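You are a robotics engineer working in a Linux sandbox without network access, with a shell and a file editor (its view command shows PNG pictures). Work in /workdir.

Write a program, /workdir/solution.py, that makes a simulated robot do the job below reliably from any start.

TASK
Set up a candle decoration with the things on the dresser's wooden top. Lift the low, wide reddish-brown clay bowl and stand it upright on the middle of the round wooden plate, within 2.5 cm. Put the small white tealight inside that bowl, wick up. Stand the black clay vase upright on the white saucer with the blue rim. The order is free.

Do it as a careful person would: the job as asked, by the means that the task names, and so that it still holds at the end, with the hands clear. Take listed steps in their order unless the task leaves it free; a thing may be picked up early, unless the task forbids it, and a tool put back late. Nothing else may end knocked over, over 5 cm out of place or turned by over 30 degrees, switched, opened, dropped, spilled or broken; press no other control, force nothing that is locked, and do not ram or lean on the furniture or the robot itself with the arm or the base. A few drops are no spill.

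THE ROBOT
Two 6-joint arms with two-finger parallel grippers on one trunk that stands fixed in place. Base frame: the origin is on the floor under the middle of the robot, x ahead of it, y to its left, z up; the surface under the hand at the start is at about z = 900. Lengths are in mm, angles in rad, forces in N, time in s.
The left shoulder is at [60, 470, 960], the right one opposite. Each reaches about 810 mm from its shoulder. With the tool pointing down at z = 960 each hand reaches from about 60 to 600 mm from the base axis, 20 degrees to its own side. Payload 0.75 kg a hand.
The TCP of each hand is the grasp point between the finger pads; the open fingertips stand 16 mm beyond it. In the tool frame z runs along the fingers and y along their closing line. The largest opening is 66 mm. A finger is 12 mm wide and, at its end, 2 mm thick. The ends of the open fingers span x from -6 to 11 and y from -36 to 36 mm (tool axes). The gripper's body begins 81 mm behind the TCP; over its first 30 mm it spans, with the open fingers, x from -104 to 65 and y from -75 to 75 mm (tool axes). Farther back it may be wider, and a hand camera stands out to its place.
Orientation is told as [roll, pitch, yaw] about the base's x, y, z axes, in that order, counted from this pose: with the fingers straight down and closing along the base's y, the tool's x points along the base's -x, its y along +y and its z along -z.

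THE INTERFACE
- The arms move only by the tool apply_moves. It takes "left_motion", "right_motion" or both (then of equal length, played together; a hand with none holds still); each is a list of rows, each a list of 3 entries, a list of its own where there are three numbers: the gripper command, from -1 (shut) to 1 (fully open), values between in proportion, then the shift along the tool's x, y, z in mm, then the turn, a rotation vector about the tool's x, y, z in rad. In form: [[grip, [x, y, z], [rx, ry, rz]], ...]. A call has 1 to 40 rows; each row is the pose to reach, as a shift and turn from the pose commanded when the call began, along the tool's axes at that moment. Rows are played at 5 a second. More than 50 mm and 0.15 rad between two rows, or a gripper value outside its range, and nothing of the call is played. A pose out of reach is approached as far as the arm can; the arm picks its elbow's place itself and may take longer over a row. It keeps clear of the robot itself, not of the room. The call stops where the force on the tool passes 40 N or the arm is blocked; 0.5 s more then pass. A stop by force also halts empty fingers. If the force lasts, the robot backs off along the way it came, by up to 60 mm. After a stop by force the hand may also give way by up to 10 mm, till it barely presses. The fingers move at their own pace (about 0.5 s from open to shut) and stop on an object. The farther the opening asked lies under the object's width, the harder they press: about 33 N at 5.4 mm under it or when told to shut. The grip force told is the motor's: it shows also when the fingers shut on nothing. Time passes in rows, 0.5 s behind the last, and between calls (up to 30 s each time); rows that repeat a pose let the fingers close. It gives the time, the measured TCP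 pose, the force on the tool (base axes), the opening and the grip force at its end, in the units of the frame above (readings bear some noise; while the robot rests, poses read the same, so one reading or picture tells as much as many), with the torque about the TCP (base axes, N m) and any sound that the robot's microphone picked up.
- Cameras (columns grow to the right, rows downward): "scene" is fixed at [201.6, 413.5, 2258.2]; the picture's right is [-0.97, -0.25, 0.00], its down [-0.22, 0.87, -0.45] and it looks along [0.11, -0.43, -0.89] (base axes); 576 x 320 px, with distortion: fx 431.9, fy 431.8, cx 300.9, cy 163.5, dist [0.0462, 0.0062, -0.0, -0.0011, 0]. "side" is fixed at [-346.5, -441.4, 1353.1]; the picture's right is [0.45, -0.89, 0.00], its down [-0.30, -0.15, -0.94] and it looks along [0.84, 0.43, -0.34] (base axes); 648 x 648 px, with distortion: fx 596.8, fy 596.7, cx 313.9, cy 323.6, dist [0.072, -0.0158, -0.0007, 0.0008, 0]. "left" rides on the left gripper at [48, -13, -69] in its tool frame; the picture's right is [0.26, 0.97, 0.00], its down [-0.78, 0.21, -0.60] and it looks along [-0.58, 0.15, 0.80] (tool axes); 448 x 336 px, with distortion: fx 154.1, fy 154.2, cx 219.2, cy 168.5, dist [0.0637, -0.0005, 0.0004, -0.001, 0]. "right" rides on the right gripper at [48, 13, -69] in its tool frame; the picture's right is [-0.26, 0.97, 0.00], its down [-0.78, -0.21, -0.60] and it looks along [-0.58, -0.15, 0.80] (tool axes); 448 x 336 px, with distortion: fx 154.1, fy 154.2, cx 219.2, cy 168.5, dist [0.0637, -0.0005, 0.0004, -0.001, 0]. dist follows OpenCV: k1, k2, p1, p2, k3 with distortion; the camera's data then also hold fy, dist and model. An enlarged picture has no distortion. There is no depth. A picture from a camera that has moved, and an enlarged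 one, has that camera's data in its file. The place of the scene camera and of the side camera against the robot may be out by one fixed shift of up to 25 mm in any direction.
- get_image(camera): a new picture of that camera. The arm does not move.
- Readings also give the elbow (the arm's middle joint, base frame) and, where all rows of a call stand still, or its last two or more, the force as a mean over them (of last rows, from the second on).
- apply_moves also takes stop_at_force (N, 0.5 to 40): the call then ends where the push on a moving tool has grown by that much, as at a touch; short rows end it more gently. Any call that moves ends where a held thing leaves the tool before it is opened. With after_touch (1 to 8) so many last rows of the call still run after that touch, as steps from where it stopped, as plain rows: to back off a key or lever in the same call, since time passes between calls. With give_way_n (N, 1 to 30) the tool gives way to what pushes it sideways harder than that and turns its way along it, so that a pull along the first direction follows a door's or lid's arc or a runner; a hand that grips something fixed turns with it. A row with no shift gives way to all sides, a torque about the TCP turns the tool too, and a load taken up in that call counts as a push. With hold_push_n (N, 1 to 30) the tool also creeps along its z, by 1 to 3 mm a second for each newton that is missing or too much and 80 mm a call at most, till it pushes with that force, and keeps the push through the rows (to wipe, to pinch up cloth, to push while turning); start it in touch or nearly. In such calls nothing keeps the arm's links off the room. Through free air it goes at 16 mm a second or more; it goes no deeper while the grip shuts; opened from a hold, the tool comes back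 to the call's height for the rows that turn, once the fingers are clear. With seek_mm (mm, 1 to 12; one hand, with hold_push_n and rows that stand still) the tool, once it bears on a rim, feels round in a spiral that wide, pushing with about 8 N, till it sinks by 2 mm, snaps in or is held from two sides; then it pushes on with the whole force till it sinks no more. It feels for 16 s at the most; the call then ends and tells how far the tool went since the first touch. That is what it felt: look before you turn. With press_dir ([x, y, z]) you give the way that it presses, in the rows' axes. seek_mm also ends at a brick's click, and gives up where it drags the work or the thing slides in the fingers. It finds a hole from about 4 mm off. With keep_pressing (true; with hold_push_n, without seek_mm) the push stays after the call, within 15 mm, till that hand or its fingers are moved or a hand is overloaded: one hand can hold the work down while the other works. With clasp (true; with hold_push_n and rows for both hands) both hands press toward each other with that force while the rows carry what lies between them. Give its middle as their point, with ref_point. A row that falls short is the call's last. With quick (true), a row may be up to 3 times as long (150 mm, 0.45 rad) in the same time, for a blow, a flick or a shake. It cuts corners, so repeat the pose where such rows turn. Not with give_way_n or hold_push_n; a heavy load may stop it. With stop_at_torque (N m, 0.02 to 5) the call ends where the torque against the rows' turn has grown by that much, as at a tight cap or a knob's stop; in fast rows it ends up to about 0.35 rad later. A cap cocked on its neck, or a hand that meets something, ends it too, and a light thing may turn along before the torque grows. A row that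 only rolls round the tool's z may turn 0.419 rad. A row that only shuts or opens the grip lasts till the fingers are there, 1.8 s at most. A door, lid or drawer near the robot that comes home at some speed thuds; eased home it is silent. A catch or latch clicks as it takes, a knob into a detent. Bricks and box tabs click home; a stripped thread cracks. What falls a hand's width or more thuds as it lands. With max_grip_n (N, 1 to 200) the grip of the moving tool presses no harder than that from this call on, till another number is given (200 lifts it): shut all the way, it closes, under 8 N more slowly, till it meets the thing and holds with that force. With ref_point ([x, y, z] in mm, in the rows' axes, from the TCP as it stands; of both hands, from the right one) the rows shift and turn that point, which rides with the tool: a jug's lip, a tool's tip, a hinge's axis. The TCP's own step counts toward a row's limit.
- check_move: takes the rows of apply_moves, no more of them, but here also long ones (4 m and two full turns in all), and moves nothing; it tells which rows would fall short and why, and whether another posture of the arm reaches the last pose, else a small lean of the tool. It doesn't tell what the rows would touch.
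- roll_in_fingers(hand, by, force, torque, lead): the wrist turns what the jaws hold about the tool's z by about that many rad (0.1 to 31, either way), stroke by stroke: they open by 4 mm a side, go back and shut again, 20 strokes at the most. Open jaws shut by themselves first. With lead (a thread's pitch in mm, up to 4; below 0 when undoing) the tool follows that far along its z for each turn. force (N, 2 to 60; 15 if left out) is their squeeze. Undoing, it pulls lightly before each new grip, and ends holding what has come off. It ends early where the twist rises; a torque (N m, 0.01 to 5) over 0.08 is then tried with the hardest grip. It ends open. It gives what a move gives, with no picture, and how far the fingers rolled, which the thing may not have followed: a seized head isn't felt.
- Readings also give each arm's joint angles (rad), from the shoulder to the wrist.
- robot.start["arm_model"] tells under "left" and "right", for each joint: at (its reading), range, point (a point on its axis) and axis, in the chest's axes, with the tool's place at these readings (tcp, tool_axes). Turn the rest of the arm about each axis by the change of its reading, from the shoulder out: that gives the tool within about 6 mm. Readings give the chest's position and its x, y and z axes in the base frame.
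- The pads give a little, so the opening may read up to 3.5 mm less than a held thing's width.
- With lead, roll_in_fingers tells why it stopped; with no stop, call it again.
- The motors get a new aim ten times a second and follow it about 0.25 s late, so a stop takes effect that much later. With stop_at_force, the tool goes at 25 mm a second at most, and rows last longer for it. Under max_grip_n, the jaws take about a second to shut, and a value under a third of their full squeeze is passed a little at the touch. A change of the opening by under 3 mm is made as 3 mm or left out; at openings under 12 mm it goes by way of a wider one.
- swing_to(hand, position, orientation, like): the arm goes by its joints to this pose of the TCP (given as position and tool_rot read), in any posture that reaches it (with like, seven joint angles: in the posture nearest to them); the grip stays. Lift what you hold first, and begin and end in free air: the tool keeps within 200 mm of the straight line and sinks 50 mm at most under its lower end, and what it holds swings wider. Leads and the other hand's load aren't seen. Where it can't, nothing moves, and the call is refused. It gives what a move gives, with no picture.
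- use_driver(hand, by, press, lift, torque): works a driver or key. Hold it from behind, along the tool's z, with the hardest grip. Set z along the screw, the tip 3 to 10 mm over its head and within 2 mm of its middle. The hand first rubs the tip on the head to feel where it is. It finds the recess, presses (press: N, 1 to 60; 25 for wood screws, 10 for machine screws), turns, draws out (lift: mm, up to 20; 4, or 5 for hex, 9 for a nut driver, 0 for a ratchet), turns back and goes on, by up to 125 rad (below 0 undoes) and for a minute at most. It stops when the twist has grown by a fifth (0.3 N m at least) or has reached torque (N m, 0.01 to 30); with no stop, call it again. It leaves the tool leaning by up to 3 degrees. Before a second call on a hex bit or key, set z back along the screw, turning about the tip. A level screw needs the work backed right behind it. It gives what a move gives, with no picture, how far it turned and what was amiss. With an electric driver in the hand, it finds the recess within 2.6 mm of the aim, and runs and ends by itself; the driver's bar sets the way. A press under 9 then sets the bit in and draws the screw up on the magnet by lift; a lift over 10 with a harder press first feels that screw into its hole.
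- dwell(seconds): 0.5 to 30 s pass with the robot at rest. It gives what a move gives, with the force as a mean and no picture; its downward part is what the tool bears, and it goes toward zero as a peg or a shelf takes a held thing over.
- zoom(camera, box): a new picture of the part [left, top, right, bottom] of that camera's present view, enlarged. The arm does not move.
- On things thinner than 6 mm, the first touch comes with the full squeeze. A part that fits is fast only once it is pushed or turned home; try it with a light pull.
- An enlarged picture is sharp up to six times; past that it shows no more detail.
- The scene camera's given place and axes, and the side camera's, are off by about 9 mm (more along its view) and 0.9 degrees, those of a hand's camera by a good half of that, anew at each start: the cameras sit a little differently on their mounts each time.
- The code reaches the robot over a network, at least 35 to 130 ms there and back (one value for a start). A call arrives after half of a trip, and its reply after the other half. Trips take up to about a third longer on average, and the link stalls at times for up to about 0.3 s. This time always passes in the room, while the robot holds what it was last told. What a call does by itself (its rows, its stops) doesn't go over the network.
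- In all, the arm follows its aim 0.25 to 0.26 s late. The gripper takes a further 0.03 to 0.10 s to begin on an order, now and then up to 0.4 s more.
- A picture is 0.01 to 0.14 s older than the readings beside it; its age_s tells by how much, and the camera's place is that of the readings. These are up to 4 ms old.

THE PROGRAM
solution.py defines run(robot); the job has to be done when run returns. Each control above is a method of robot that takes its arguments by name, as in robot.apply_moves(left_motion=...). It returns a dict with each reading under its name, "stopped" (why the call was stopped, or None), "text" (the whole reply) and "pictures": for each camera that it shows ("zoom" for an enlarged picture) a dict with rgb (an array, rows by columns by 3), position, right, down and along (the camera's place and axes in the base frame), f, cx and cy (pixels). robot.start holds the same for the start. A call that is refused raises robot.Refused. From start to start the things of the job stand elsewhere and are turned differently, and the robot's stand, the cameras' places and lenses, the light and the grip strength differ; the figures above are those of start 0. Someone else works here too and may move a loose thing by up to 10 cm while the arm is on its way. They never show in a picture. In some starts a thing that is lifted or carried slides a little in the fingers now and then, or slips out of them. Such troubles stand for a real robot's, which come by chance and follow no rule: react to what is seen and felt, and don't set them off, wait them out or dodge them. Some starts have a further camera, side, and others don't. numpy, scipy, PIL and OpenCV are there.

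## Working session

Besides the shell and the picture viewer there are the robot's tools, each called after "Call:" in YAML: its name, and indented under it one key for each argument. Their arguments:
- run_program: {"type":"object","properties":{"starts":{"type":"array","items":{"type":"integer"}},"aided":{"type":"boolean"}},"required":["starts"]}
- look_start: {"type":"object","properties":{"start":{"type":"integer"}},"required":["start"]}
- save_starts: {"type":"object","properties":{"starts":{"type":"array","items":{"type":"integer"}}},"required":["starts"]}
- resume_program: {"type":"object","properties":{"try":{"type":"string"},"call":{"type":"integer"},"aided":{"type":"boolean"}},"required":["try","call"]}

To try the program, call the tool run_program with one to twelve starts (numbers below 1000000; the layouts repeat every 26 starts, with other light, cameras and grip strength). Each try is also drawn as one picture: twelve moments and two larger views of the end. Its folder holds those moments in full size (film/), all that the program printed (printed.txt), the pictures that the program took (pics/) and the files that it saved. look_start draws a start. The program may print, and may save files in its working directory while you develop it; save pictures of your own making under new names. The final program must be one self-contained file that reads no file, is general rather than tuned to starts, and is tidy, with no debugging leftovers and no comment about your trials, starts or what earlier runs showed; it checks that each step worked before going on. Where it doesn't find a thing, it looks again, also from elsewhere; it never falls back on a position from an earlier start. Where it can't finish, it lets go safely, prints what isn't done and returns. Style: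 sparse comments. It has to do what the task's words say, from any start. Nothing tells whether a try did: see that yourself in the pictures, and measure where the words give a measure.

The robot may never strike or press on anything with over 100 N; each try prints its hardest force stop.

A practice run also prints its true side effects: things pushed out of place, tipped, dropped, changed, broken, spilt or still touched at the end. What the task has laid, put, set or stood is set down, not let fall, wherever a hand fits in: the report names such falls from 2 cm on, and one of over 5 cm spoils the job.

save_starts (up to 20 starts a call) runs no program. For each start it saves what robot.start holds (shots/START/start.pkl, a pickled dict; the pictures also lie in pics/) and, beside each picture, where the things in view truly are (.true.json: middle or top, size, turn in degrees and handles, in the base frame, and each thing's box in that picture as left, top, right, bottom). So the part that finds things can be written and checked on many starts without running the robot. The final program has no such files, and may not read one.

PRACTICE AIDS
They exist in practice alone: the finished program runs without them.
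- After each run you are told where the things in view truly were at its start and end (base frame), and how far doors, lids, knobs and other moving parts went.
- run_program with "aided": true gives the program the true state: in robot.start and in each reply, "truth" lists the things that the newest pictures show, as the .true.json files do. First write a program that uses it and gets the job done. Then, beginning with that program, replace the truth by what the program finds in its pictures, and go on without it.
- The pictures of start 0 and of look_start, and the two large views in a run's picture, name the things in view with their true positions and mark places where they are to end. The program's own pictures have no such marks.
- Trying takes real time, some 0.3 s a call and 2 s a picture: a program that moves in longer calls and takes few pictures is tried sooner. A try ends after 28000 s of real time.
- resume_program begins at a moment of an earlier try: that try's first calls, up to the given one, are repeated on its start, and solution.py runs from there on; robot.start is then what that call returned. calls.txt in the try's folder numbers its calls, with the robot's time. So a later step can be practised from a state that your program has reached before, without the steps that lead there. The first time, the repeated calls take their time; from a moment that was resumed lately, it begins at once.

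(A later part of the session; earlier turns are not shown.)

View /workdir/view/a.png

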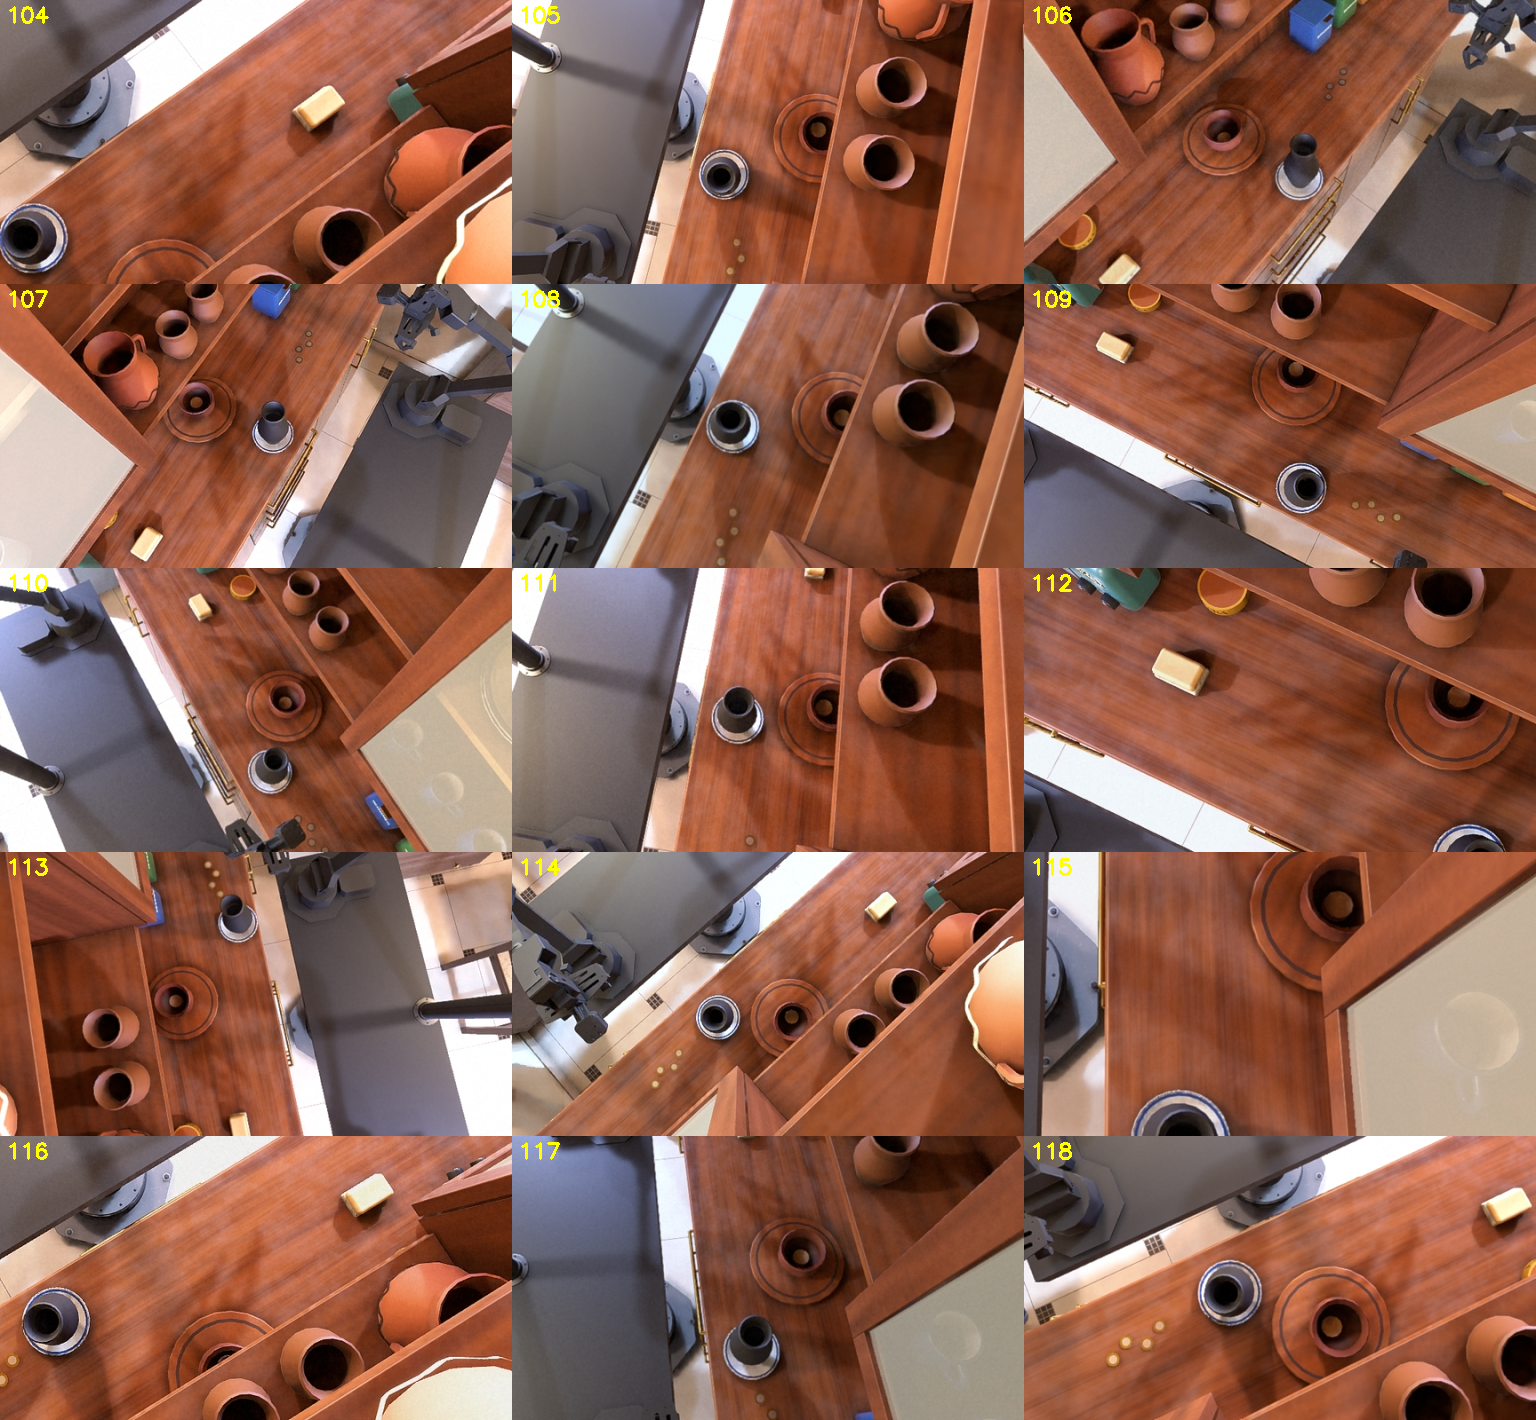

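View /workdir/runs/023_start109/film.png

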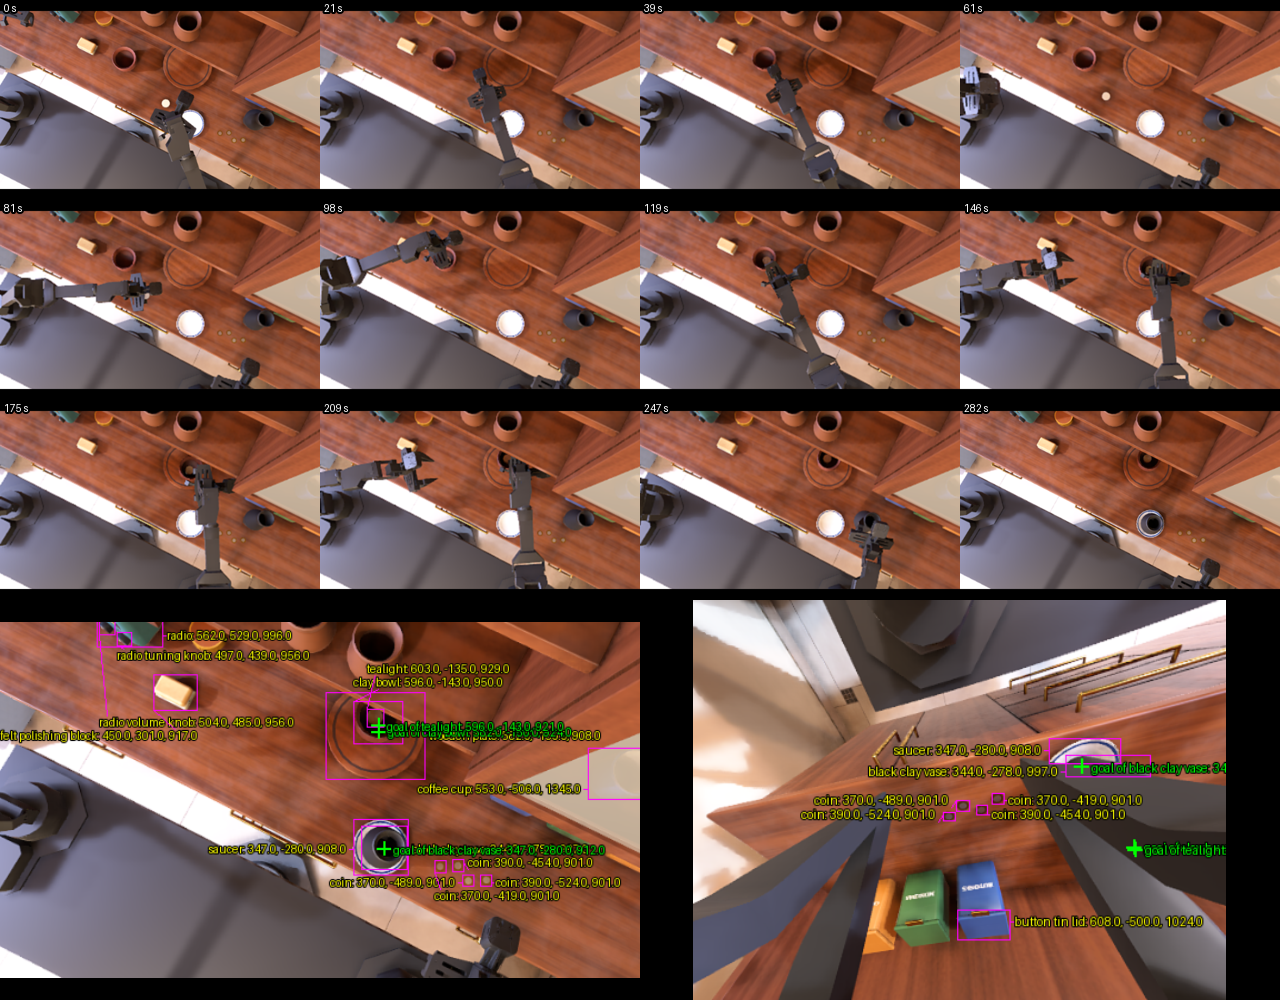

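Call:
run_program:
  starts: [119,120,121,122,123,124,125,126,127,128,129]

```text
start 119: the program ran to its end; ended at 258 s after 154 calls; force stops 0; side effects: none; picture: runs/024_start119/film.png
truly, at the start (base frame, mm): clay bowl middle [372.0, 145.0, 934.0], turned 173.0 degrees; wooden plate middle [625.0, 61.0, 908.0], turned 51.0 degrees; tealight middle [412.0, -34.0, 908.0], turned 52.0 degrees; clay bowl top [372.0, 145.0, 905.0], turned 173.0 degrees; black clay vase middle [530.0, -432.0, 993.0], turned -171.0 degrees; saucer middle [421.0, -259.0, 908.0], turned -80.0 degrees; coin middle [420.0, -359.0, 901.0], turned -90.0 degrees; coin middle [440.0, -394.0, 901.0], turned -90.0 degrees; coin middle [420.0, -429.0, 901.0], turned -90.0 degrees; spare mate gourd middle [598.0, -68.0, 1363.0], turned -90.0 degrees; coin middle [440.0, -464.0, 901.0], turned -90.0 degrees; felt polishing block middle [500.0, 361.0, 917.0], turned -90.0 degrees; spare mate gourd middle [595.0, 33.0, 1363.0], turned -89.0 degrees; coffee cup middle [602.0, -340.0, 1345.0], turned -90.0 degrees; clay jug middle [614.0, 155.0, 1394.0], turned -90.0 degrees; dresser top drawer middle [497.0, -10.0, 747.0], slid to 0.0 (shut 0.0, open 310.0)
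truly, at the end (base frame, mm): clay bowl middle [624.0, 63.0, 950.0], turned 173.0 degrees; wooden plate middle [625.0, 61.0, 908.0], turned 51.0 degrees; tealight middle [619.0, 72.0, 929.0], turned 62.0 degrees; clay bowl top [624.0, 63.0, 921.0], turned 173.0 degrees; black clay vase middle [416.0, -252.0, 997.0], turned -150.0 degrees; saucer middle [421.0, -259.0, 908.0], turned -80.0 degrees; coin middle [420.0, -429.0, 901.0], turned -90.0 degrees; coin middle [440.0, -464.0, 901.0], turned -90.0 degrees; coin middle [420.0, -359.0, 901.0], turned -90.0 degrees; coin middle [440.0, -394.0, 901.0], turned -90.0 degrees; felt polishing block middle [500.0, 361.0, 917.0], turned -90.0 degrees; radio tuning knob middle [547.0, 499.0, 956.0], turned to 0.0 degrees (shut 0.0, open 270.0)
truly, parts that move: dresser top drawer slides from 0 (shut) to 310 (open) mm: 0 at the start, 0 to 0 on the way, 0 at the end; radio tuning knob turns from 0 (shut) to 270 (open) degrees: 0 at the start, 0 to 0 on the way, 0 at the end; radio volume knob turns from 0 (shut) to 270 (open) degrees: 0 at the start, 0 to 0 on the way, 0 at the end; dresser third drawer slides from 0 (shut) to 310 (open) mm: 0 at the start, 0 to 0 on the way, 0 at the end; button tin lid turns from 0 (shut) to 100 (open) degrees: -0 at the start, -0 to -0 on the way, -0 at the end; coin tin lid turns from 0 (shut) to 100 (open) degrees: -0 at the start, -0 to -0 on the way, -0 at the end
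the left arm was held up: stopped in row 9 (left hand): the held thing left the tool; the commanded pose is now the measured one
the vase slid in the fingers
the vase slid in the fingers

start 120: the program ran to its end; ended at 214 s after 125 calls; force stops 0; side effects: none; picture: runs/024_start120/film.png
truly, at the start (base frame, mm): clay bowl middle [353.0, 76.0, 934.0], turned -46.0 degrees; wooden plate middle [510.0, -222.0, 908.0], turned -90.0 degrees; tealight middle [355.0, -220.0, 908.0], turned 179.0 degrees; clay bowl top [353.0, 76.0, 905.0], turned -46.0 degrees; black clay vase middle [467.0, -545.0, 993.0], turned -63.0 degrees; saucer middle [370.0, -372.0, 908.0], turned -90.0 degrees; radio volume knob middle [504.0, 382.0, 956.0], turned to 0.0 degrees (shut 0.0, open 270.0); radio middle [562.0, 426.0, 996.0], turned -98.0 degrees; coin middle [370.0, -522.0, 901.0], turned -90.0 degrees; radio tuning knob middle [497.0, 336.0, 956.0], turned to 0.0 degrees (shut 0.0, open 270.0); coin middle [390.0, -557.0, 901.0], turned -90.0 degrees; coin middle [370.0, -592.0, 901.0], turned -90.0 degrees; button tin lid middle [608.0, -500.0, 1024.0], turned to -0.0 degrees (shut 0.0, open 100.0); coin middle [390.0, -627.0, 901.0], turned -90.0 degrees; coffee cup middle [553.0, -506.0, 1345.0], turned -91.0 degrees; coffee cup middle [552.0, -390.0, 1345.0], turned -90.0 degrees
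truly, at the end (base frame, mm): clay bowl middle [515.0, -225.0, 950.0], turned -60.0 degrees; wooden plate middle [510.0, -222.0, 908.0], turned -90.0 degrees; tealight middle [523.0, -223.0, 929.0], turned -156.0 degrees; clay bowl top [515.0, -225.0, 921.0], turned -60.0 degrees; black clay vase middle [364.0, -368.0, 997.0], turned -34.0 degrees; saucer middle [370.0, -372.0, 908.0], turned -90.0 degrees; coin middle [370.0, -522.0, 901.0], turned -90.0 degrees; coin middle [370.0, -592.0, 901.0], turned -90.0 degrees; coin middle [390.0, -557.0, 901.0], turned -90.0 degrees; coin middle [390.0, -627.0, 901.0], turned -90.0 degrees; radio volume knob middle [504.0, 382.0, 956.0], turned to 0.0 degrees (shut 0.0, open 270.0); radio tuning knob middle [497.0, 336.0, 956.0], turned to 0.0 degrees (shut 0.0, open 270.0); radio middle [562.0, 426.0, 996.0], turned -98.0 degrees; coffee cup middle [553.0, -506.0, 1345.0], turned -91.0 degrees; coffee cup middle [552.0, -390.0, 1345.0], turned -90.0 degrees; button tin lid middle [608.0, -500.0, 1024.0], turned to -0.0 degrees (shut 0.0, open 100.0)
truly, parts that move: radio volume knob turns from 0 (shut) to 270 (open) degrees: 0 at the start, 0 to 0 on the way, 0 at the end; radio tuning knob turns from 0 (shut) to 270 (open) degrees: 0 at the start, 0 to 0 on the way, 0 at the end; button tin lid turns from 0 (shut) to 100 (open) degrees: -0 at the start, -0 to -0 on the way, -0 at the end; coin tin lid turns from 0 (shut) to 100 (open) degrees: -0 at the start, -0 to -0 on the way, -0 at the end; dresser top drawer slides from 0 (shut) to 310 (open) mm: 0 at the start, 0 to 0 on the way, 0 at the end; dresser third drawer slides from 0 (shut) to 310 (open) mm: 0 at the start, 0 to 0 on the way, 0 at the end; sweet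 tin lid turns from 0 (shut) to 100 (open) degrees: -0 at the start, -0 to -0 on the way, -0 at the end

start 121: the program ran to its end; ended at 245 s after 139 calls; force stops 0; side effects: none; picture: runs/024_start121/film.png
truly, at the start (base frame, mm): clay bowl middle [541.0, 196.0, 934.0], turned -72.0 degrees; wooden plate middle [630.0, -38.0, 908.0], turned 85.0 degrees; tealight middle [378.0, 92.0, 908.0], turned -68.0 degrees; clay bowl top [541.0, 196.0, 905.0], turned -72.0 degrees; black clay vase middle [539.0, -424.0, 993.0], turned 103.0 degrees; saucer middle [377.0, -167.0, 908.0], turned 5.0 degrees; radio volume knob middle [554.0, 568.0, 956.0], turned to 0.0 degrees (shut 0.0, open 270.0); coin middle [420.0, -336.0, 901.0], turned -90.0 degrees; radio middle [612.0, 612.0, 996.0], turned -98.0 degrees; radio tuning knob middle [547.0, 522.0, 956.0], turned to 0.0 degrees (shut 0.0, open 270.0); coin middle [440.0, -371.0, 901.0], turned -90.0 degrees; coin middle [420.0, -406.0, 901.0], turned -90.0 degrees; coin middle [440.0, -441.0, 901.0], turned -90.0 degrees; spare mate gourd middle [598.0, -68.0, 1363.0], turned -90.0 degrees; coffee cup middle [602.0, -340.0, 1345.0], turned -90.0 degrees; felt polishing block middle [500.0, 384.0, 917.0], turned -90.0 degrees
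truly, at the end (base frame, mm): clay bowl middle [625.0, -37.0, 950.0], turned -100.0 degrees; wooden plate middle [630.0, -38.0, 908.0], turned 85.0 degrees; tealight middle [615.0, -40.0, 929.0], turned -63.0 degrees; clay bowl top [625.0, -37.0, 921.0], turned -100.0 degrees; black clay vase middle [368.0, -167.0, 997.0], turned 155.0 degrees; saucer middle [377.0, -167.0, 908.0], turned 5.0 degrees; coin middle [420.0, -406.0, 901.0], turned -90.0 degrees; coin middle [440.0, -441.0, 901.0], turned -90.0 degrees; coin middle [420.0, -336.0, 901.0], turned -90.0 degrees; coin middle [440.0, -371.0, 901.0], turned -90.0 degrees; felt polishing block middle [500.0, 384.0, 917.0], turned -90.0 degrees; radio tuning knob middle [547.0, 522.0, 956.0], turned to 0.0 degrees (shut 0.0, open 270.0); radio volume knob middle [554.0, 568.0, 956.0], turned to 0.0 degrees (shut 0.0, open 270.0)
truly, parts that move: radio volume knob turns from 0 (shut) to 270 (open) degrees: 0 at the start, 0 to 0 on the way, 0 at the end; radio tuning knob turns from 0 (shut) to 270 (open) degrees: 0 at the start, 0 to 0 on the way, 0 at the end; dresser top drawer slides from 0 (shut) to 310 (open) mm: 0 at the start, 0 to 0 on the way, 0 at the end; dresser third drawer slides from 0 (shut) to 310 (open) mm: 0 at the start, 0 to 0 on the way, 0 at the end; button tin lid turns from 0 (shut) to 100 (open) degrees: -0 at the start, -0 to -0 on the way, -0 at the end; coin tin lid turns from 0 (shut) to 100 (open) degrees: -0 at the start, -0 to -0 on the way, -0 at the end; sweet tin lid turns from 0 (shut) to 100 (open) degrees: -0 at the start, -0 to -0 on the way, -0 at the end
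the bowl is not in the fingers

start 122: the program ran to its end; ended at 178 s after 104 calls; force stops 0; side effects: none; picture: runs/024_start122/film.png
truly, at the start (base frame, mm): clay bowl middle [496.0, 95.0, 934.0], turned -66.0 degrees; wooden plate middle [510.0, -136.0, 908.0], turned -90.0 degrees; tealight middle [285.0, -51.0, 908.0], turned 94.0 degrees; clay bowl top [496.0, 95.0, 905.0], turned -66.0 degrees; black clay vase middle [454.0, -434.0, 993.0], turned 91.0 degrees; saucer middle [370.0, -286.0, 908.0], turned -90.0 degrees; radio volume knob middle [504.0, 468.0, 956.0], turned to 0.0 degrees (shut 0.0, open 270.0); radio tuning knob middle [497.0, 422.0, 956.0], turned to 0.0 degrees (shut 0.0, open 270.0); radio middle [562.0, 512.0, 996.0], turned -98.0 degrees; coin middle [370.0, -436.0, 901.0], turned -90.0 degrees; felt polishing block middle [450.0, 284.0, 917.0], turned -90.0 degrees; coin middle [390.0, -471.0, 901.0], turned -90.0 degrees; wine tumbler middle [556.0, 424.0, 1359.0], turned -72.0 degrees; coin middle [370.0, -506.0, 901.0], turned -90.0 degrees; coin middle [390.0, -541.0, 901.0], turned -90.0 degrees; coffee cup middle [552.0, -440.0, 1345.0], turned -90.0 degrees
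truly, at the end (base frame, mm): clay bowl middle [511.0, -133.0, 950.0], turned -84.0 degrees; wooden plate middle [510.0, -136.0, 908.0], turned -90.0 degrees; tealight middle [512.0, -141.0, 929.0], turned 93.0 degrees; clay bowl top [511.0, -133.0, 921.0], turned -84.0 degrees; black clay vase middle [364.0, -281.0, 997.0], turned 117.0 degrees; saucer middle [370.0, -286.0, 908.0], turned -90.0 degrees; coin middle [370.0, -436.0, 901.0], turned -90.0 degrees; coin middle [370.0, -506.0, 901.0], turned -90.0 degrees; coin middle [390.0, -471.0, 901.0], turned -90.0 degrees; coin middle [390.0, -541.0, 901.0], turned -90.0 degrees; radio tuning knob middle [497.0, 422.0, 956.0], turned to 0.0 degrees (shut 0.0, open 270.0); radio volume knob middle [504.0, 468.0, 956.0], turned to 0.0 degrees (shut 0.0, open 270.0); felt polishing block middle [450.0, 284.0, 917.0], turned -90.0 degrees; radio middle [562.0, 512.0, 996.0], turned -98.0 degrees; coffee cup middle [552.0, -440.0, 1345.0], turned -90.0 degrees; wine tumbler middle [556.0, 424.0, 1359.0], turned -72.0 degrees
truly, parts that move: radio volume knob turns from 0 (shut) to 270 (open) degrees: 0 at the start, 0 to 0 on the way, 0 at the end; radio tuning knob turns from 0 (shut) to 270 (open) degrees: 0 at the start, 0 to 0 on the way, 0 at the end; button tin lid turns from 0 (shut) to 100 (open) degrees: -0 at the start, -0 to -0 on the way, -0 at the end; dresser top drawer slides from 0 (shut) to 310 (open) mm: 0 at the start, 0 to 0 on the way, 0 at the end; coin tin lid turns from 0 (shut) to 100 (open) degrees: -0 at the start, -0 to -0 on the way, -0 at the end

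start 123: the program ran to its end; ended at 176 s after 103 calls; force stops 0; side effects: none; picture: runs/024_start123/film.png
truly, at the start (base frame, mm): clay bowl middle [423.0, 55.0, 934.0], turned 85.0 degrees; wooden plate middle [588.0, -195.0, 908.0], turned 5.0 degrees; tealight middle [297.0, -7.0, 908.0], turned 134.0 degrees; clay bowl top [423.0, 55.0, 905.0], turned 85.0 degrees; black clay vase middle [472.0, -468.0, 993.0], turned 135.0 degrees; saucer middle [359.0, -193.0, 908.0], turned -85.0 degrees; radio volume knob middle [504.0, 454.0, 956.0], turned to 0.0 degrees (shut 0.0, open 270.0); radio tuning knob middle [497.0, 408.0, 956.0], turned to 0.0 degrees (shut 0.0, open 270.0); radio middle [562.0, 498.0, 996.0], turned -98.0 degrees; coin middle [370.0, -450.0, 901.0], turned -90.0 degrees; wine tumbler middle [556.0, 474.0, 1359.0], turned -72.0 degrees; felt polishing block middle [450.0, 270.0, 917.0], turned -90.0 degrees; wine tumbler middle [558.0, 567.0, 1359.0], turned -110.0 degrees; coin middle [390.0, -485.0, 901.0], turned -90.0 degrees; coin middle [370.0, -520.0, 901.0], turned -90.0 degrees; coffee cup middle [552.0, -390.0, 1345.0], turned -90.0 degrees
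truly, at the end (base frame, mm): clay bowl middle [591.0, -195.0, 950.0], turned 57.0 degrees; wooden plate middle [588.0, -195.0, 908.0], turned 5.0 degrees; tealight middle [591.0, -200.0, 929.0], turned 121.0 degrees; clay bowl top [591.0, -195.0, 921.0], turned 57.0 degrees; black clay vase middle [352.0, -195.0, 997.0], turned 165.0 degrees; saucer middle [359.0, -193.0, 908.0], turned -85.0 degrees; coin middle [370.0, -450.0, 901.0], turned -90.0 degrees; coin middle [370.0, -520.0, 901.0], turned -90.0 degrees; coin middle [390.0, -485.0, 901.0], turned -90.0 degrees; coin middle [390.0, -555.0, 901.0], turned -90.0 degrees; radio tuning knob middle [497.0, 408.0, 956.0], turned to 0.0 degrees (shut 0.0, open 270.0); radio volume knob middle [504.0, 454.0, 956.0], turned to 0.0 degrees (shut 0.0, open 270.0); felt polishing block middle [450.0, 270.0, 917.0], turned -90.0 degrees; radio middle [562.0, 498.0, 996.0], turned -98.0 degrees; coffee cup middle [553.0, -506.0, 1345.0], turned -91.0 degrees; wine tumbler middle [556.0, 474.0, 1359.0], turned -72.0 degrees
truly, parts that move: radio volume knob turns from 0 (shut) to 270 (open) degrees: 0 at the start, 0 to 0 on the way, 0 at the end; radio tuning knob turns from 0 (shut) to 270 (open) degrees: 0 at the start, 0 to 0 on the way, 0 at the end; button tin lid turns from 0 (shut) to 100 (open) degrees: -0 at the start, -0 to -0 on the way, -0 at the end; dresser top drawer slides from 0 (shut) to 310 (open) mm: 0 at the start, 0 to 0 on the way, 0 at the end; coin tin lid turns from 0 (shut) to 100 (open) degrees: -0 at the start, -0 to -0 on the way, -0 at the end

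start 124: the program ran to its end; ended at 270 s after 156 calls; force stops 0; side effects: none; picture: runs/024_start124/film.png
truly, at the start (base frame, mm): clay bowl middle [457.0, 146.0, 934.0], turned 157.0 degrees; wooden plate middle [580.0, -79.0, 908.0], turned 83.0 degrees; tealight middle [359.0, 138.0, 908.0], turned -90.0 degrees; clay bowl top [457.0, 146.0, 905.0], turned 157.0 degrees; black clay vase middle [560.0, -310.0, 993.0], turned -90.0 degrees; saucer middle [331.0, -117.0, 908.0], turned 28.0 degrees; coin middle [430.0, -350.0, 901.0], turned -90.0 degrees; coin middle [450.0, -385.0, 901.0], turned -90.0 degrees; spare mate gourd middle [548.0, -118.0, 1363.0], turned -90.0 degrees; coin middle [430.0, -420.0, 901.0], turned -90.0 degrees; spare mate gourd middle [545.0, -17.0, 1363.0], turned -89.0 degrees; clay jug middle [564.0, 105.0, 1394.0], turned -90.0 degrees; coin middle [450.0, -455.0, 901.0], turned -90.0 degrees; dresser top drawer middle [447.0, -60.0, 747.0], slid to 0.0 (shut 0.0, open 310.0); felt polishing block middle [510.0, 370.0, 917.0], turned -90.0 degrees
truly, at the end (base frame, mm): clay bowl middle [580.0, -79.0, 950.0], turned 128.0 degrees; wooden plate middle [580.0, -79.0, 908.0], turned 83.0 degrees; tealight middle [576.0, -77.0, 929.0], turned -164.0 degrees; clay bowl top [580.0, -79.0, 921.0], turned 128.0 degrees; black clay vase middle [328.0, -112.0, 997.0], turned -54.0 degrees; saucer middle [331.0, -117.0, 908.0], turned 28.0 degrees; coin middle [430.0, -420.0, 901.0], turned -90.0 degrees; coin middle [450.0, -455.0, 901.0], turned -90.0 degrees; coin middle [430.0, -350.0, 901.0], turned -90.0 degrees; coin middle [450.0, -385.0, 901.0], turned -90.0 degrees; felt polishing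 block middle [510.0, 370.0, 917.0], turned -90.0 degrees; radio tuning knob middle [557.0, 508.0, 956.0], turned to 0.0 degrees (shut 0.0, open 270.0); radio volume knob middle [564.0, 554.0, 956.0], turned to 0.0 degrees (shut 0.0, open 270.0); button tin lid middle [608.0, -500.0, 1024.0], turned to -0.0 degrees (shut 0.0, open 100.0)
truly, parts that move: dresser top drawer slides from 0 (shut) to 310 (open) mm: 0 at the start, 0 to 0 on the way, 0 at the end; radio tuning knob turns from 0 (shut) to 270 (open) degrees: 0 at the start, 0 to 0 on the way, 0 at the end; radio volume knob turns from 0 (shut) to 270 (open) degrees: 0 at the start, 0 to 0 on the way, 0 at the end; button tin lid turns from 0 (shut) to 100 (open) degrees: -0 at the start, -0 to -0 on the way, -0 at the end; dresser third drawer slides from 0 (shut) to 310 (open) mm: 0 at the start, 0 to 0 on the way, 0 at the end; coin tin lid turns from 0 (shut) to 100 (open) degrees: -0 at the start, -0 to -0 on the way, -0 at the end
the bowl is not where it was

start 125: the program ran to its end; ended at 227 s after 136 calls; force stops 0; side effects: none; picture: runs/024_start125/film.png
truly, at the start (base frame, mm): clay bowl middle [476.0, 174.0, 934.0], turned -37.0 degrees; wooden plate middle [560.0, -93.0, 908.0], turned -90.0 degrees; tealight middle [361.0, 89.0, 908.0], turned 62.0 degrees; clay bowl top [476.0, 174.0, 905.0], turned -37.0 degrees; black clay vase middle [529.0, -430.0, 993.0], turned -148.0 degrees; saucer middle [420.0, -243.0, 908.0], turned -90.0 degrees; coin middle [420.0, -393.0, 901.0], turned -90.0 degrees; coin middle [440.0, -428.0, 901.0], turned -90.0 degrees; coin middle [420.0, -463.0, 901.0], turned -90.0 degrees; felt polishing block middle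 [500.0, 327.0, 917.0], turned -90.0 degrees; spare mate gourd middle [598.0, -68.0, 1363.0], turned -90.0 degrees; coffee cup middle [602.0, -340.0, 1345.0], turned -90.0 degrees; spare mate gourd middle [595.0, 33.0, 1363.0], turned -89.0 degrees; coin middle [440.0, -498.0, 901.0], turned -90.0 degrees; clay jug middle [614.0, 155.0, 1394.0], turned -90.0 degrees; dresser top drawer middle [497.0, -10.0, 747.0], slid to 0.0 (shut 0.0, open 310.0)
truly, at the end (base frame, mm): clay bowl middle [558.0, -93.0, 950.0], turned -71.0 degrees; wooden plate middle [560.0, -93.0, 908.0], turned -90.0 degrees; tealight middle [559.0, -90.0, 929.0], turned 46.0 degrees; clay bowl top [558.0, -93.0, 921.0], turned -71.0 degrees; black clay vase middle [418.0, -244.0, 997.0], turned -125.0 degrees; saucer middle [420.0, -243.0, 908.0], turned -90.0 degrees; coin middle [420.0, -463.0, 901.0], turned -90.0 degrees; coin middle [420.0, -393.0, 901.0], turned -90.0 degrees; coin middle [440.0, -498.0, 901.0], turned -90.0 degrees; coin middle [440.0, -428.0, 901.0], turned -90.0 degrees; radio tuning knob middle [547.0, 465.0, 956.0], turned to 0.0 degrees (shut 0.0, open 270.0); felt polishing block middle [500.0, 327.0, 917.0], turned -90.0 degrees; radio volume knob middle [554.0, 511.0, 956.0], turned to 0.0 degrees (shut 0.0, open 270.0)
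truly, parts that move: dresser top drawer slides from 0 (shut) to 310 (open) mm: 0 at the start, 0 to 0 on the way, 0 at the end; radio tuning knob turns from 0 (shut) to 270 (open) degrees: 0 at the start, 0 to 0 on the way, 0 at the end; radio volume knob turns from 0 (shut) to 270 (open) degrees: 0 at the start, 0 to 0 on the way, 0 at the end; dresser third drawer slides from 0 (shut) to 310 (open) mm: 0 at the start, 0 to 0 on the way, 0 at the end; button tin lid turns from 0 (shut) to 100 (open) degrees: -0 at the start, -0 to -0 on the way, -0 at the end; coin tin lid turns from 0 (shut) to 100 (open) degrees: -0 at the start, -0 to -0 on the way, -0 at the end
the vase slid in the fingers

start 126: the program ran to its end; ended at 203 s after 120 calls; force stops 0; side effects: none; picture: runs/024_start126/film.png
truly, at the start (base frame, mm): clay bowl middle [477.0, 169.0, 934.0], turned 38.0 degrees; wooden plate middle [557.0, -50.0, 908.0], turned -90.0 degrees; tealight middle [352.0, 83.0, 908.0], turned 88.0 degrees; clay bowl top [477.0, 169.0, 905.0], turned 38.0 degrees; black clay vase middle [547.0, -310.0, 993.0], turned -90.0 degrees; saucer middle [404.0, -259.0, 908.0], turned 0.0 degrees; coin middle [417.0, -350.0, 901.0], turned -90.0 degrees; coin middle [437.0, -385.0, 901.0], turned -90.0 degrees; coin middle [417.0, -420.0, 901.0], turned -90.0 degrees; spare mate gourd middle [548.0, -118.0, 1363.0], turned -90.0 degrees; coin middle [437.0, -455.0, 901.0], turned -90.0 degrees; spare mate gourd middle [545.0, -17.0, 1363.0], turned -89.0 degrees; felt polishing block middle [497.0, 370.0, 917.0], turned -90.0 degrees; clay jug middle [564.0, 105.0, 1394.0], turned -90.0 degrees; dresser top drawer middle [447.0,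 -60.0, 747.0], slid to 0.0 (shut 0.0, open 310.0); button tin lid middle [608.0, -500.0, 1024.0], turned to -0.0 degrees (shut 0.0, open 100.0)
truly, at the end (base frame, mm): clay bowl middle [546.0, -51.0, 950.0], turned 31.0 degrees; wooden plate middle [557.0, -50.0, 908.0], turned -90.0 degrees; tealight middle [548.0, -40.0, 929.0], turned 105.0 degrees; clay bowl top [546.0, -51.0, 921.0], turned 31.0 degrees; black clay vase middle [397.0, -255.0, 997.0], turned -84.0 degrees; saucer middle [404.0, -259.0, 908.0], turned 0.0 degrees; coin middle [417.0, -420.0, 901.0], turned -90.0 degrees; coin middle [437.0, -455.0, 901.0], turned -90.0 degrees; coin middle [417.0, -350.0, 901.0], turned -90.0 degrees; coin middle [437.0, -385.0, 901.0], turned -90.0 degrees; felt polishing block middle [497.0, 370.0, 917.0], turned -90.0 degrees; radio tuning knob middle [544.0, 508.0, 956.0], turned to 0.0 degrees (shut 0.0, open 270.0); radio volume knob middle [551.0, 554.0, 956.0], turned to 0.0 degrees (shut 0.0, open 270.0); button tin lid middle [608.0, -500.0, 1024.0], turned to -0.0 degrees (shut 0.0, open 100.0)
truly, parts that move: dresser top drawer slides from 0 (shut) to 310 (open) mm: 0 at the start, 0 to 0 on the way, 0 at the end; button tin lid turns from 0 (shut) to 100 (open) degrees: -0 at the start, -0 to -0 on the way, -0 at the end; radio tuning knob turns from 0 (shut) to 270 (open) degrees: 0 at the start, 0 to 0 on the way, 0 at the end; radio volume knob turns from 0 (shut) to 270 (open) degrees: 0 at the start, 0 to 0 on the way, 0 at the end; dresser third drawer slides from 0 (shut) to 310 (open) mm: 0 at the start, 0 to 0 on the way, 0 at the end; coin tin lid turns from 0 (shut) to 100 (open) degrees: -0 at the start, -0 to -0 on the way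, -0 at the end
the vase slid in the fingers

start 127: the program ran to its end; ended at 199 s after 105 calls; force stops 0; side effects: none; picture: runs/024_start127/film.png
truly, at the start (base frame, mm): clay bowl middle [421.0, 141.0, 934.0], turned -100.0 degrees; wooden plate middle [574.0, -110.0, 908.0], turned -73.0 degrees; tealight middle [300.0, -70.0, 908.0], turned 4.0 degrees; clay bowl top [421.0, 141.0, 905.0], turned -100.0 degrees; black clay vase middle [485.0, -376.0, 993.0], turned 40.0 degrees; saucer middle [315.0, -195.0, 908.0], turned -179.0 degrees; coin middle [370.0, -356.0, 901.0], turned -90.0 degrees; coin middle [390.0, -391.0, 901.0], turned -90.0 degrees; coin middle [370.0, -426.0, 901.0], turned -90.0 degrees; spare mate gourd middle [545.0, 33.0, 1363.0], turned -89.0 degrees; coin middle [390.0, -461.0, 901.0], turned -90.0 degrees; spare mate gourd middle [548.0, -68.0, 1363.0], turned -90.0 degrees; dresser top drawer middle [447.0, -10.0, 747.0], slid to 0.0 (shut 0.0, open 310.0); felt polishing block middle [450.0, 364.0, 917.0], turned -90.0 degrees; button tin lid middle [608.0, -450.0, 1024.0], turned to -0.0 degrees (shut 0.0, open 100.0); button tin middle [610.0, -450.0, 960.0], turned -90.0 degrees
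truly, at the end (base frame, mm): clay bowl middle [572.0, -113.0, 950.0], turned -115.0 degrees; wooden plate middle [574.0, -110.0, 908.0], turned -73.0 degrees; tealight middle [568.0, -118.0, 929.0], turned 15.0 degrees; clay bowl top [572.0, -113.0, 921.0], turned -115.0 degrees; black clay vase middle [310.0, -187.0, 997.0], turned 76.0 degrees; saucer middle [315.0, -195.0, 908.0], turned -179.0 degrees; coin middle [370.0, -426.0, 901.0], turned -90.0 degrees; coin middle [390.0, -461.0, 901.0], turned -90.0 degrees; coin middle [370.0, -356.0, 901.0], turned -90.0 degrees; coin middle [390.0, -391.0, 901.0], turned -90.0 degrees; button tin lid middle [608.0, -450.0, 1024.0], turned to -0.0 degrees (shut 0.0, open 100.0); coin tin lid middle [608.0, -590.0, 1024.0], turned to -0.0 degrees (shut 0.0, open 100.0)
truly, parts that move: dresser top drawer slides from 0 (shut) to 310 (open) mm: 0 at the start, 0 to 0 on the way, 0 at the end; button tin lid turns from 0 (shut) to 100 (open) degrees: -0 at the start, -0 to -0 on the way, -0 at the end; radio tuning knob turns from 0 (shut) to 270 (open) degrees: 0 at the start, 0 to 0 on the way, 0 at the end; radio volume knob turns from 0 (shut) to 270 (open) degrees: 0 at the start, 0 to 0 on the way, 0 at the end; coin tin lid turns from 0 (shut) to 100 (open) degrees: -0 at the start, -0 to -0 on the way, -0 at the end; dresser third drawer slides from 0 (shut) to 310 (open) mm: 0 at the start, 0 to 0 on the way, 0 at the end; sweet tin lid turns from 0 (shut) to 100 (open) degrees: -0 at the start, -0 to -0 on the way, -0 at the end

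start 128: the program ran to its end; ended at 208 s after 117 calls; force stops 0; side effects: none; picture: runs/024_start128/film.png
truly, at the start (base frame, mm): clay bowl middle [484.0, 164.0, 934.0], turned -111.0 degrees; wooden plate middle [560.0, -50.0, 908.0], turned -90.0 degrees; tealight middle [397.0, -25.0, 908.0], turned -133.0 degrees; clay bowl top [484.0, 164.0, 905.0], turned -111.0 degrees; black clay vase middle [550.0, -310.0, 993.0], turned -90.0 degrees; saucer middle [340.0, -162.0, 908.0], turned 56.0 degrees; radio volume knob middle [554.0, 554.0, 956.0], turned to 0.0 degrees (shut 0.0, open 270.0); radio tuning knob middle [547.0, 508.0, 956.0], turned to 0.0 degrees (shut 0.0, open 270.0); coin middle [420.0, -350.0, 901.0], turned -90.0 degrees; radio middle [612.0, 598.0, 996.0], turned -98.0 degrees; spare mate gourd middle [548.0, -118.0, 1363.0], turned -90.0 degrees; spare mate gourd middle [545.0, -17.0, 1363.0], turned -89.0 degrees; coin middle [440.0, -385.0, 901.0], turned -90.0 degrees; coin middle [420.0, -420.0, 901.0], turned -90.0 degrees; felt polishing block middle [500.0, 370.0, 917.0], turned -90.0 degrees; dresser top drawer middle [447.0, -60.0, 747.0], slid to 0.0 (shut 0.0, open 310.0)
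truly, at the end (base frame, mm): clay bowl middle [562.0, -44.0, 950.0], turned -125.0 degrees; wooden plate middle [560.0, -50.0, 908.0], turned -90.0 degrees; tealight middle [564.0, -41.0, 929.0], turned -138.0 degrees; clay bowl top [562.0, -44.0, 921.0], turned -125.0 degrees; black clay vase middle [338.0, -157.0, 997.0], turned -68.0 degrees; saucer middle [340.0, -162.0, 908.0], turned 56.0 degrees; coin middle [420.0, -420.0, 901.0], turned -90.0 degrees; coin middle [440.0, -455.0, 901.0], turned -90.0 degrees; coin middle [420.0, -350.0, 901.0], turned -90.0 degrees; coin middle [440.0, -385.0, 901.0], turned -90.0 degrees; felt polishing block middle [500.0, 370.0, 917.0], turned -90.0 degrees; radio tuning knob middle [547.0, 508.0, 956.0], turned to 0.0 degrees (shut 0.0, open 270.0); radio volume knob middle [554.0, 554.0, 956.0], turned to 0.0 degrees (shut 0.0, open 270.0); button tin lid middle [608.0, -500.0, 1024.0], turned to -0.0 degrees (shut 0.0, open 100.0); coffee cup middle [552.0, -620.0, 1345.0], turned -90.0 degrees
truly, parts that move: radio volume knob turns from 0 (shut) to 270 (open) degrees: 0 at the start, 0 to 0 on the way, 0 at the end; radio tuning knob turns from 0 (shut) to 270 (open) degrees: 0 at the start, 0 to 0 on the way, 0 at the end; dresser top drawer slides from 0 (shut) to 310 (open) mm: 0 at the start, 0 to 0 on the way, 0 at the end; button tin lid turns from 0 (shut) to 100 (open) degrees: -0 at the start, -0 to -0 on the way, -0 at the end; dresser third drawer slides from 0 (shut) to 310 (open) mm: 0 at the start, 0 to 0 on the way, 0 at the end; coin tin lid turns from 0 (shut) to 100 (open) degrees: -0 at the start, -0 to -0 on the way, -0 at the end
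the vase slid in the fingers

start 129: the program ran to its end; ended at 177 s after 97 calls; force stops 0; side effects: none; picture: runs/024_start129/film.png
truly, at the start (base frame, mm): clay bowl middle [456.0, 145.0, 934.0], turned 151.0 degrees; wooden plate middle [563.0, -50.0, 908.0], turned -90.0 degrees; tealight middle [318.0, -34.0, 908.0], turned 170.0 degrees; clay bowl top [456.0, 145.0, 905.0], turned 151.0 degrees; black clay vase middle [553.0, -310.0, 993.0], turned -90.0 degrees; saucer middle [423.0, -200.0, 908.0], turned -90.0 degrees; coin middle [423.0, -350.0, 901.0], turned -90.0 degrees; spare mate gourd middle [548.0, -118.0, 1363.0], turned -90.0 degrees; spare mate gourd middle [545.0, -17.0, 1363.0], turned -89.0 degrees; coin middle [443.0, -385.0, 901.0], turned -90.0 degrees; clay jug middle [564.0, 105.0, 1394.0], turned -90.0 degrees; coin middle [423.0, -420.0, 901.0], turned -90.0 degrees; felt polishing block middle [503.0, 370.0, 917.0], turned -90.0 degrees; dresser top drawer middle [447.0, -60.0, 747.0], slid to 0.0 (shut 0.0, open 310.0); coin middle [443.0, -455.0, 901.0], turned -90.0 degrees
truly, at the end (base frame, mm): clay bowl middle [550.0, -54.0, 950.0], turned 155.0 degrees; wooden plate middle [563.0, -50.0, 908.0], turned -90.0 degrees; tealight middle [543.0, -46.0, 929.0], turned -172.0 degrees; clay bowl top [550.0, -54.0, 921.0], turned 155.0 degrees; black clay vase middle [423.0, -199.0, 997.0], turned -76.0 degrees; saucer middle [423.0, -200.0, 908.0], turned -90.0 degrees; coin middle [423.0, -420.0, 901.0], turned -90.0 degrees; coin middle [443.0, -455.0, 901.0], turned -90.0 degrees; coin middle [423.0, -350.0, 901.0], turned -90.0 degrees; coin middle [443.0, -385.0, 901.0], turned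 -90.0 degrees; felt polishing block middle [503.0, 370.0, 917.0], turned -90.0 degrees; radio tuning knob middle [550.0, 508.0, 956.0], turned to 0.0 degrees (shut 0.0, open 270.0); radio volume knob middle [557.0, 554.0, 956.0], turned to 0.0 degrees (shut 0.0, open 270.0); button tin lid middle [608.0, -500.0, 1024.0], turned to -0.0 degrees (shut 0.0, open 100.0)
truly, parts that move: dresser top drawer slides from 0 (shut) to 310 (open) mm: 0 at the start, 0 to 0 on the way, 0 at the end; radio tuning knob turns from 0 (shut) to 270 (open) degrees: 0 at the start, 0 to 0 on the way, 0 at the end; radio volume knob turns from 0 (shut) to 270 (open) degrees: 0 at the start, 0 to 0 on the way, 0 at the end; button tin lid turns from 0 (shut) to 100 (open) degrees: -0 at the start, -0 to -0 on the way, -0 at the end; dresser third drawer slides from 0 (shut) to 310 (open) mm: 0 at the start, 0 to 0 on the way, 0 at the end; coin tin lid turns from 0 (shut) to 100 (open) degrees: -0 at the start, -0 to -0 on the way, -0 at the end
```

```bash
cd /workdir; md5sum solution.py dev/solution_final1.py runs/02[234]_start1??/solution.py | awk '{print $1}' | sort | uniq -c; grep -n -i "debug\|truth\|open(\|pickle\|trace" solution.py; for d in runs/02[234]_start1??; do [ -s $d/printed.txt ] && echo "${d##*start}: $(cut -c1-95 $d/printed.txt | tr '\n' '|')"; done; python - <<'E'
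import glob,cv2,numpy as np
rows=[]
for s in ('024_start119','024_start121','024_start124'):
    im=cv2.imread(f'runs/{s}/film.png')[:590].copy()
    cv2.putText(im,s[-3:],(250,40),0,0.9,(0,255,255),2); rows.append(im)
cv2.imwrite('view/a.png',np.vstack(rows))
E
```

```text
     28 c9fd629b97b87baf60074c38e797529d
104: the vase slid in the fingers|
105: the tealight is not where it was|
106: the left arm was held up: stopped in row 6 (left hand): the held thing left the tool; the comma|
109: the right arm was held up: stopped in row 3 (right hand): the held thing left the tool; the com|
111: the tealight is not where it was|
119: the left arm was held up: stopped in row 9 (left hand): the held thing left the tool; the comma|the vase slid in the fingers|the vase slid in the fingers|
121: the bowl is not in the fingers|
124: the bowl is not where it was|
125: the vase slid in the fingers|
126: the vase slid in the fingers|
128: the vase slid in the fingers|
```

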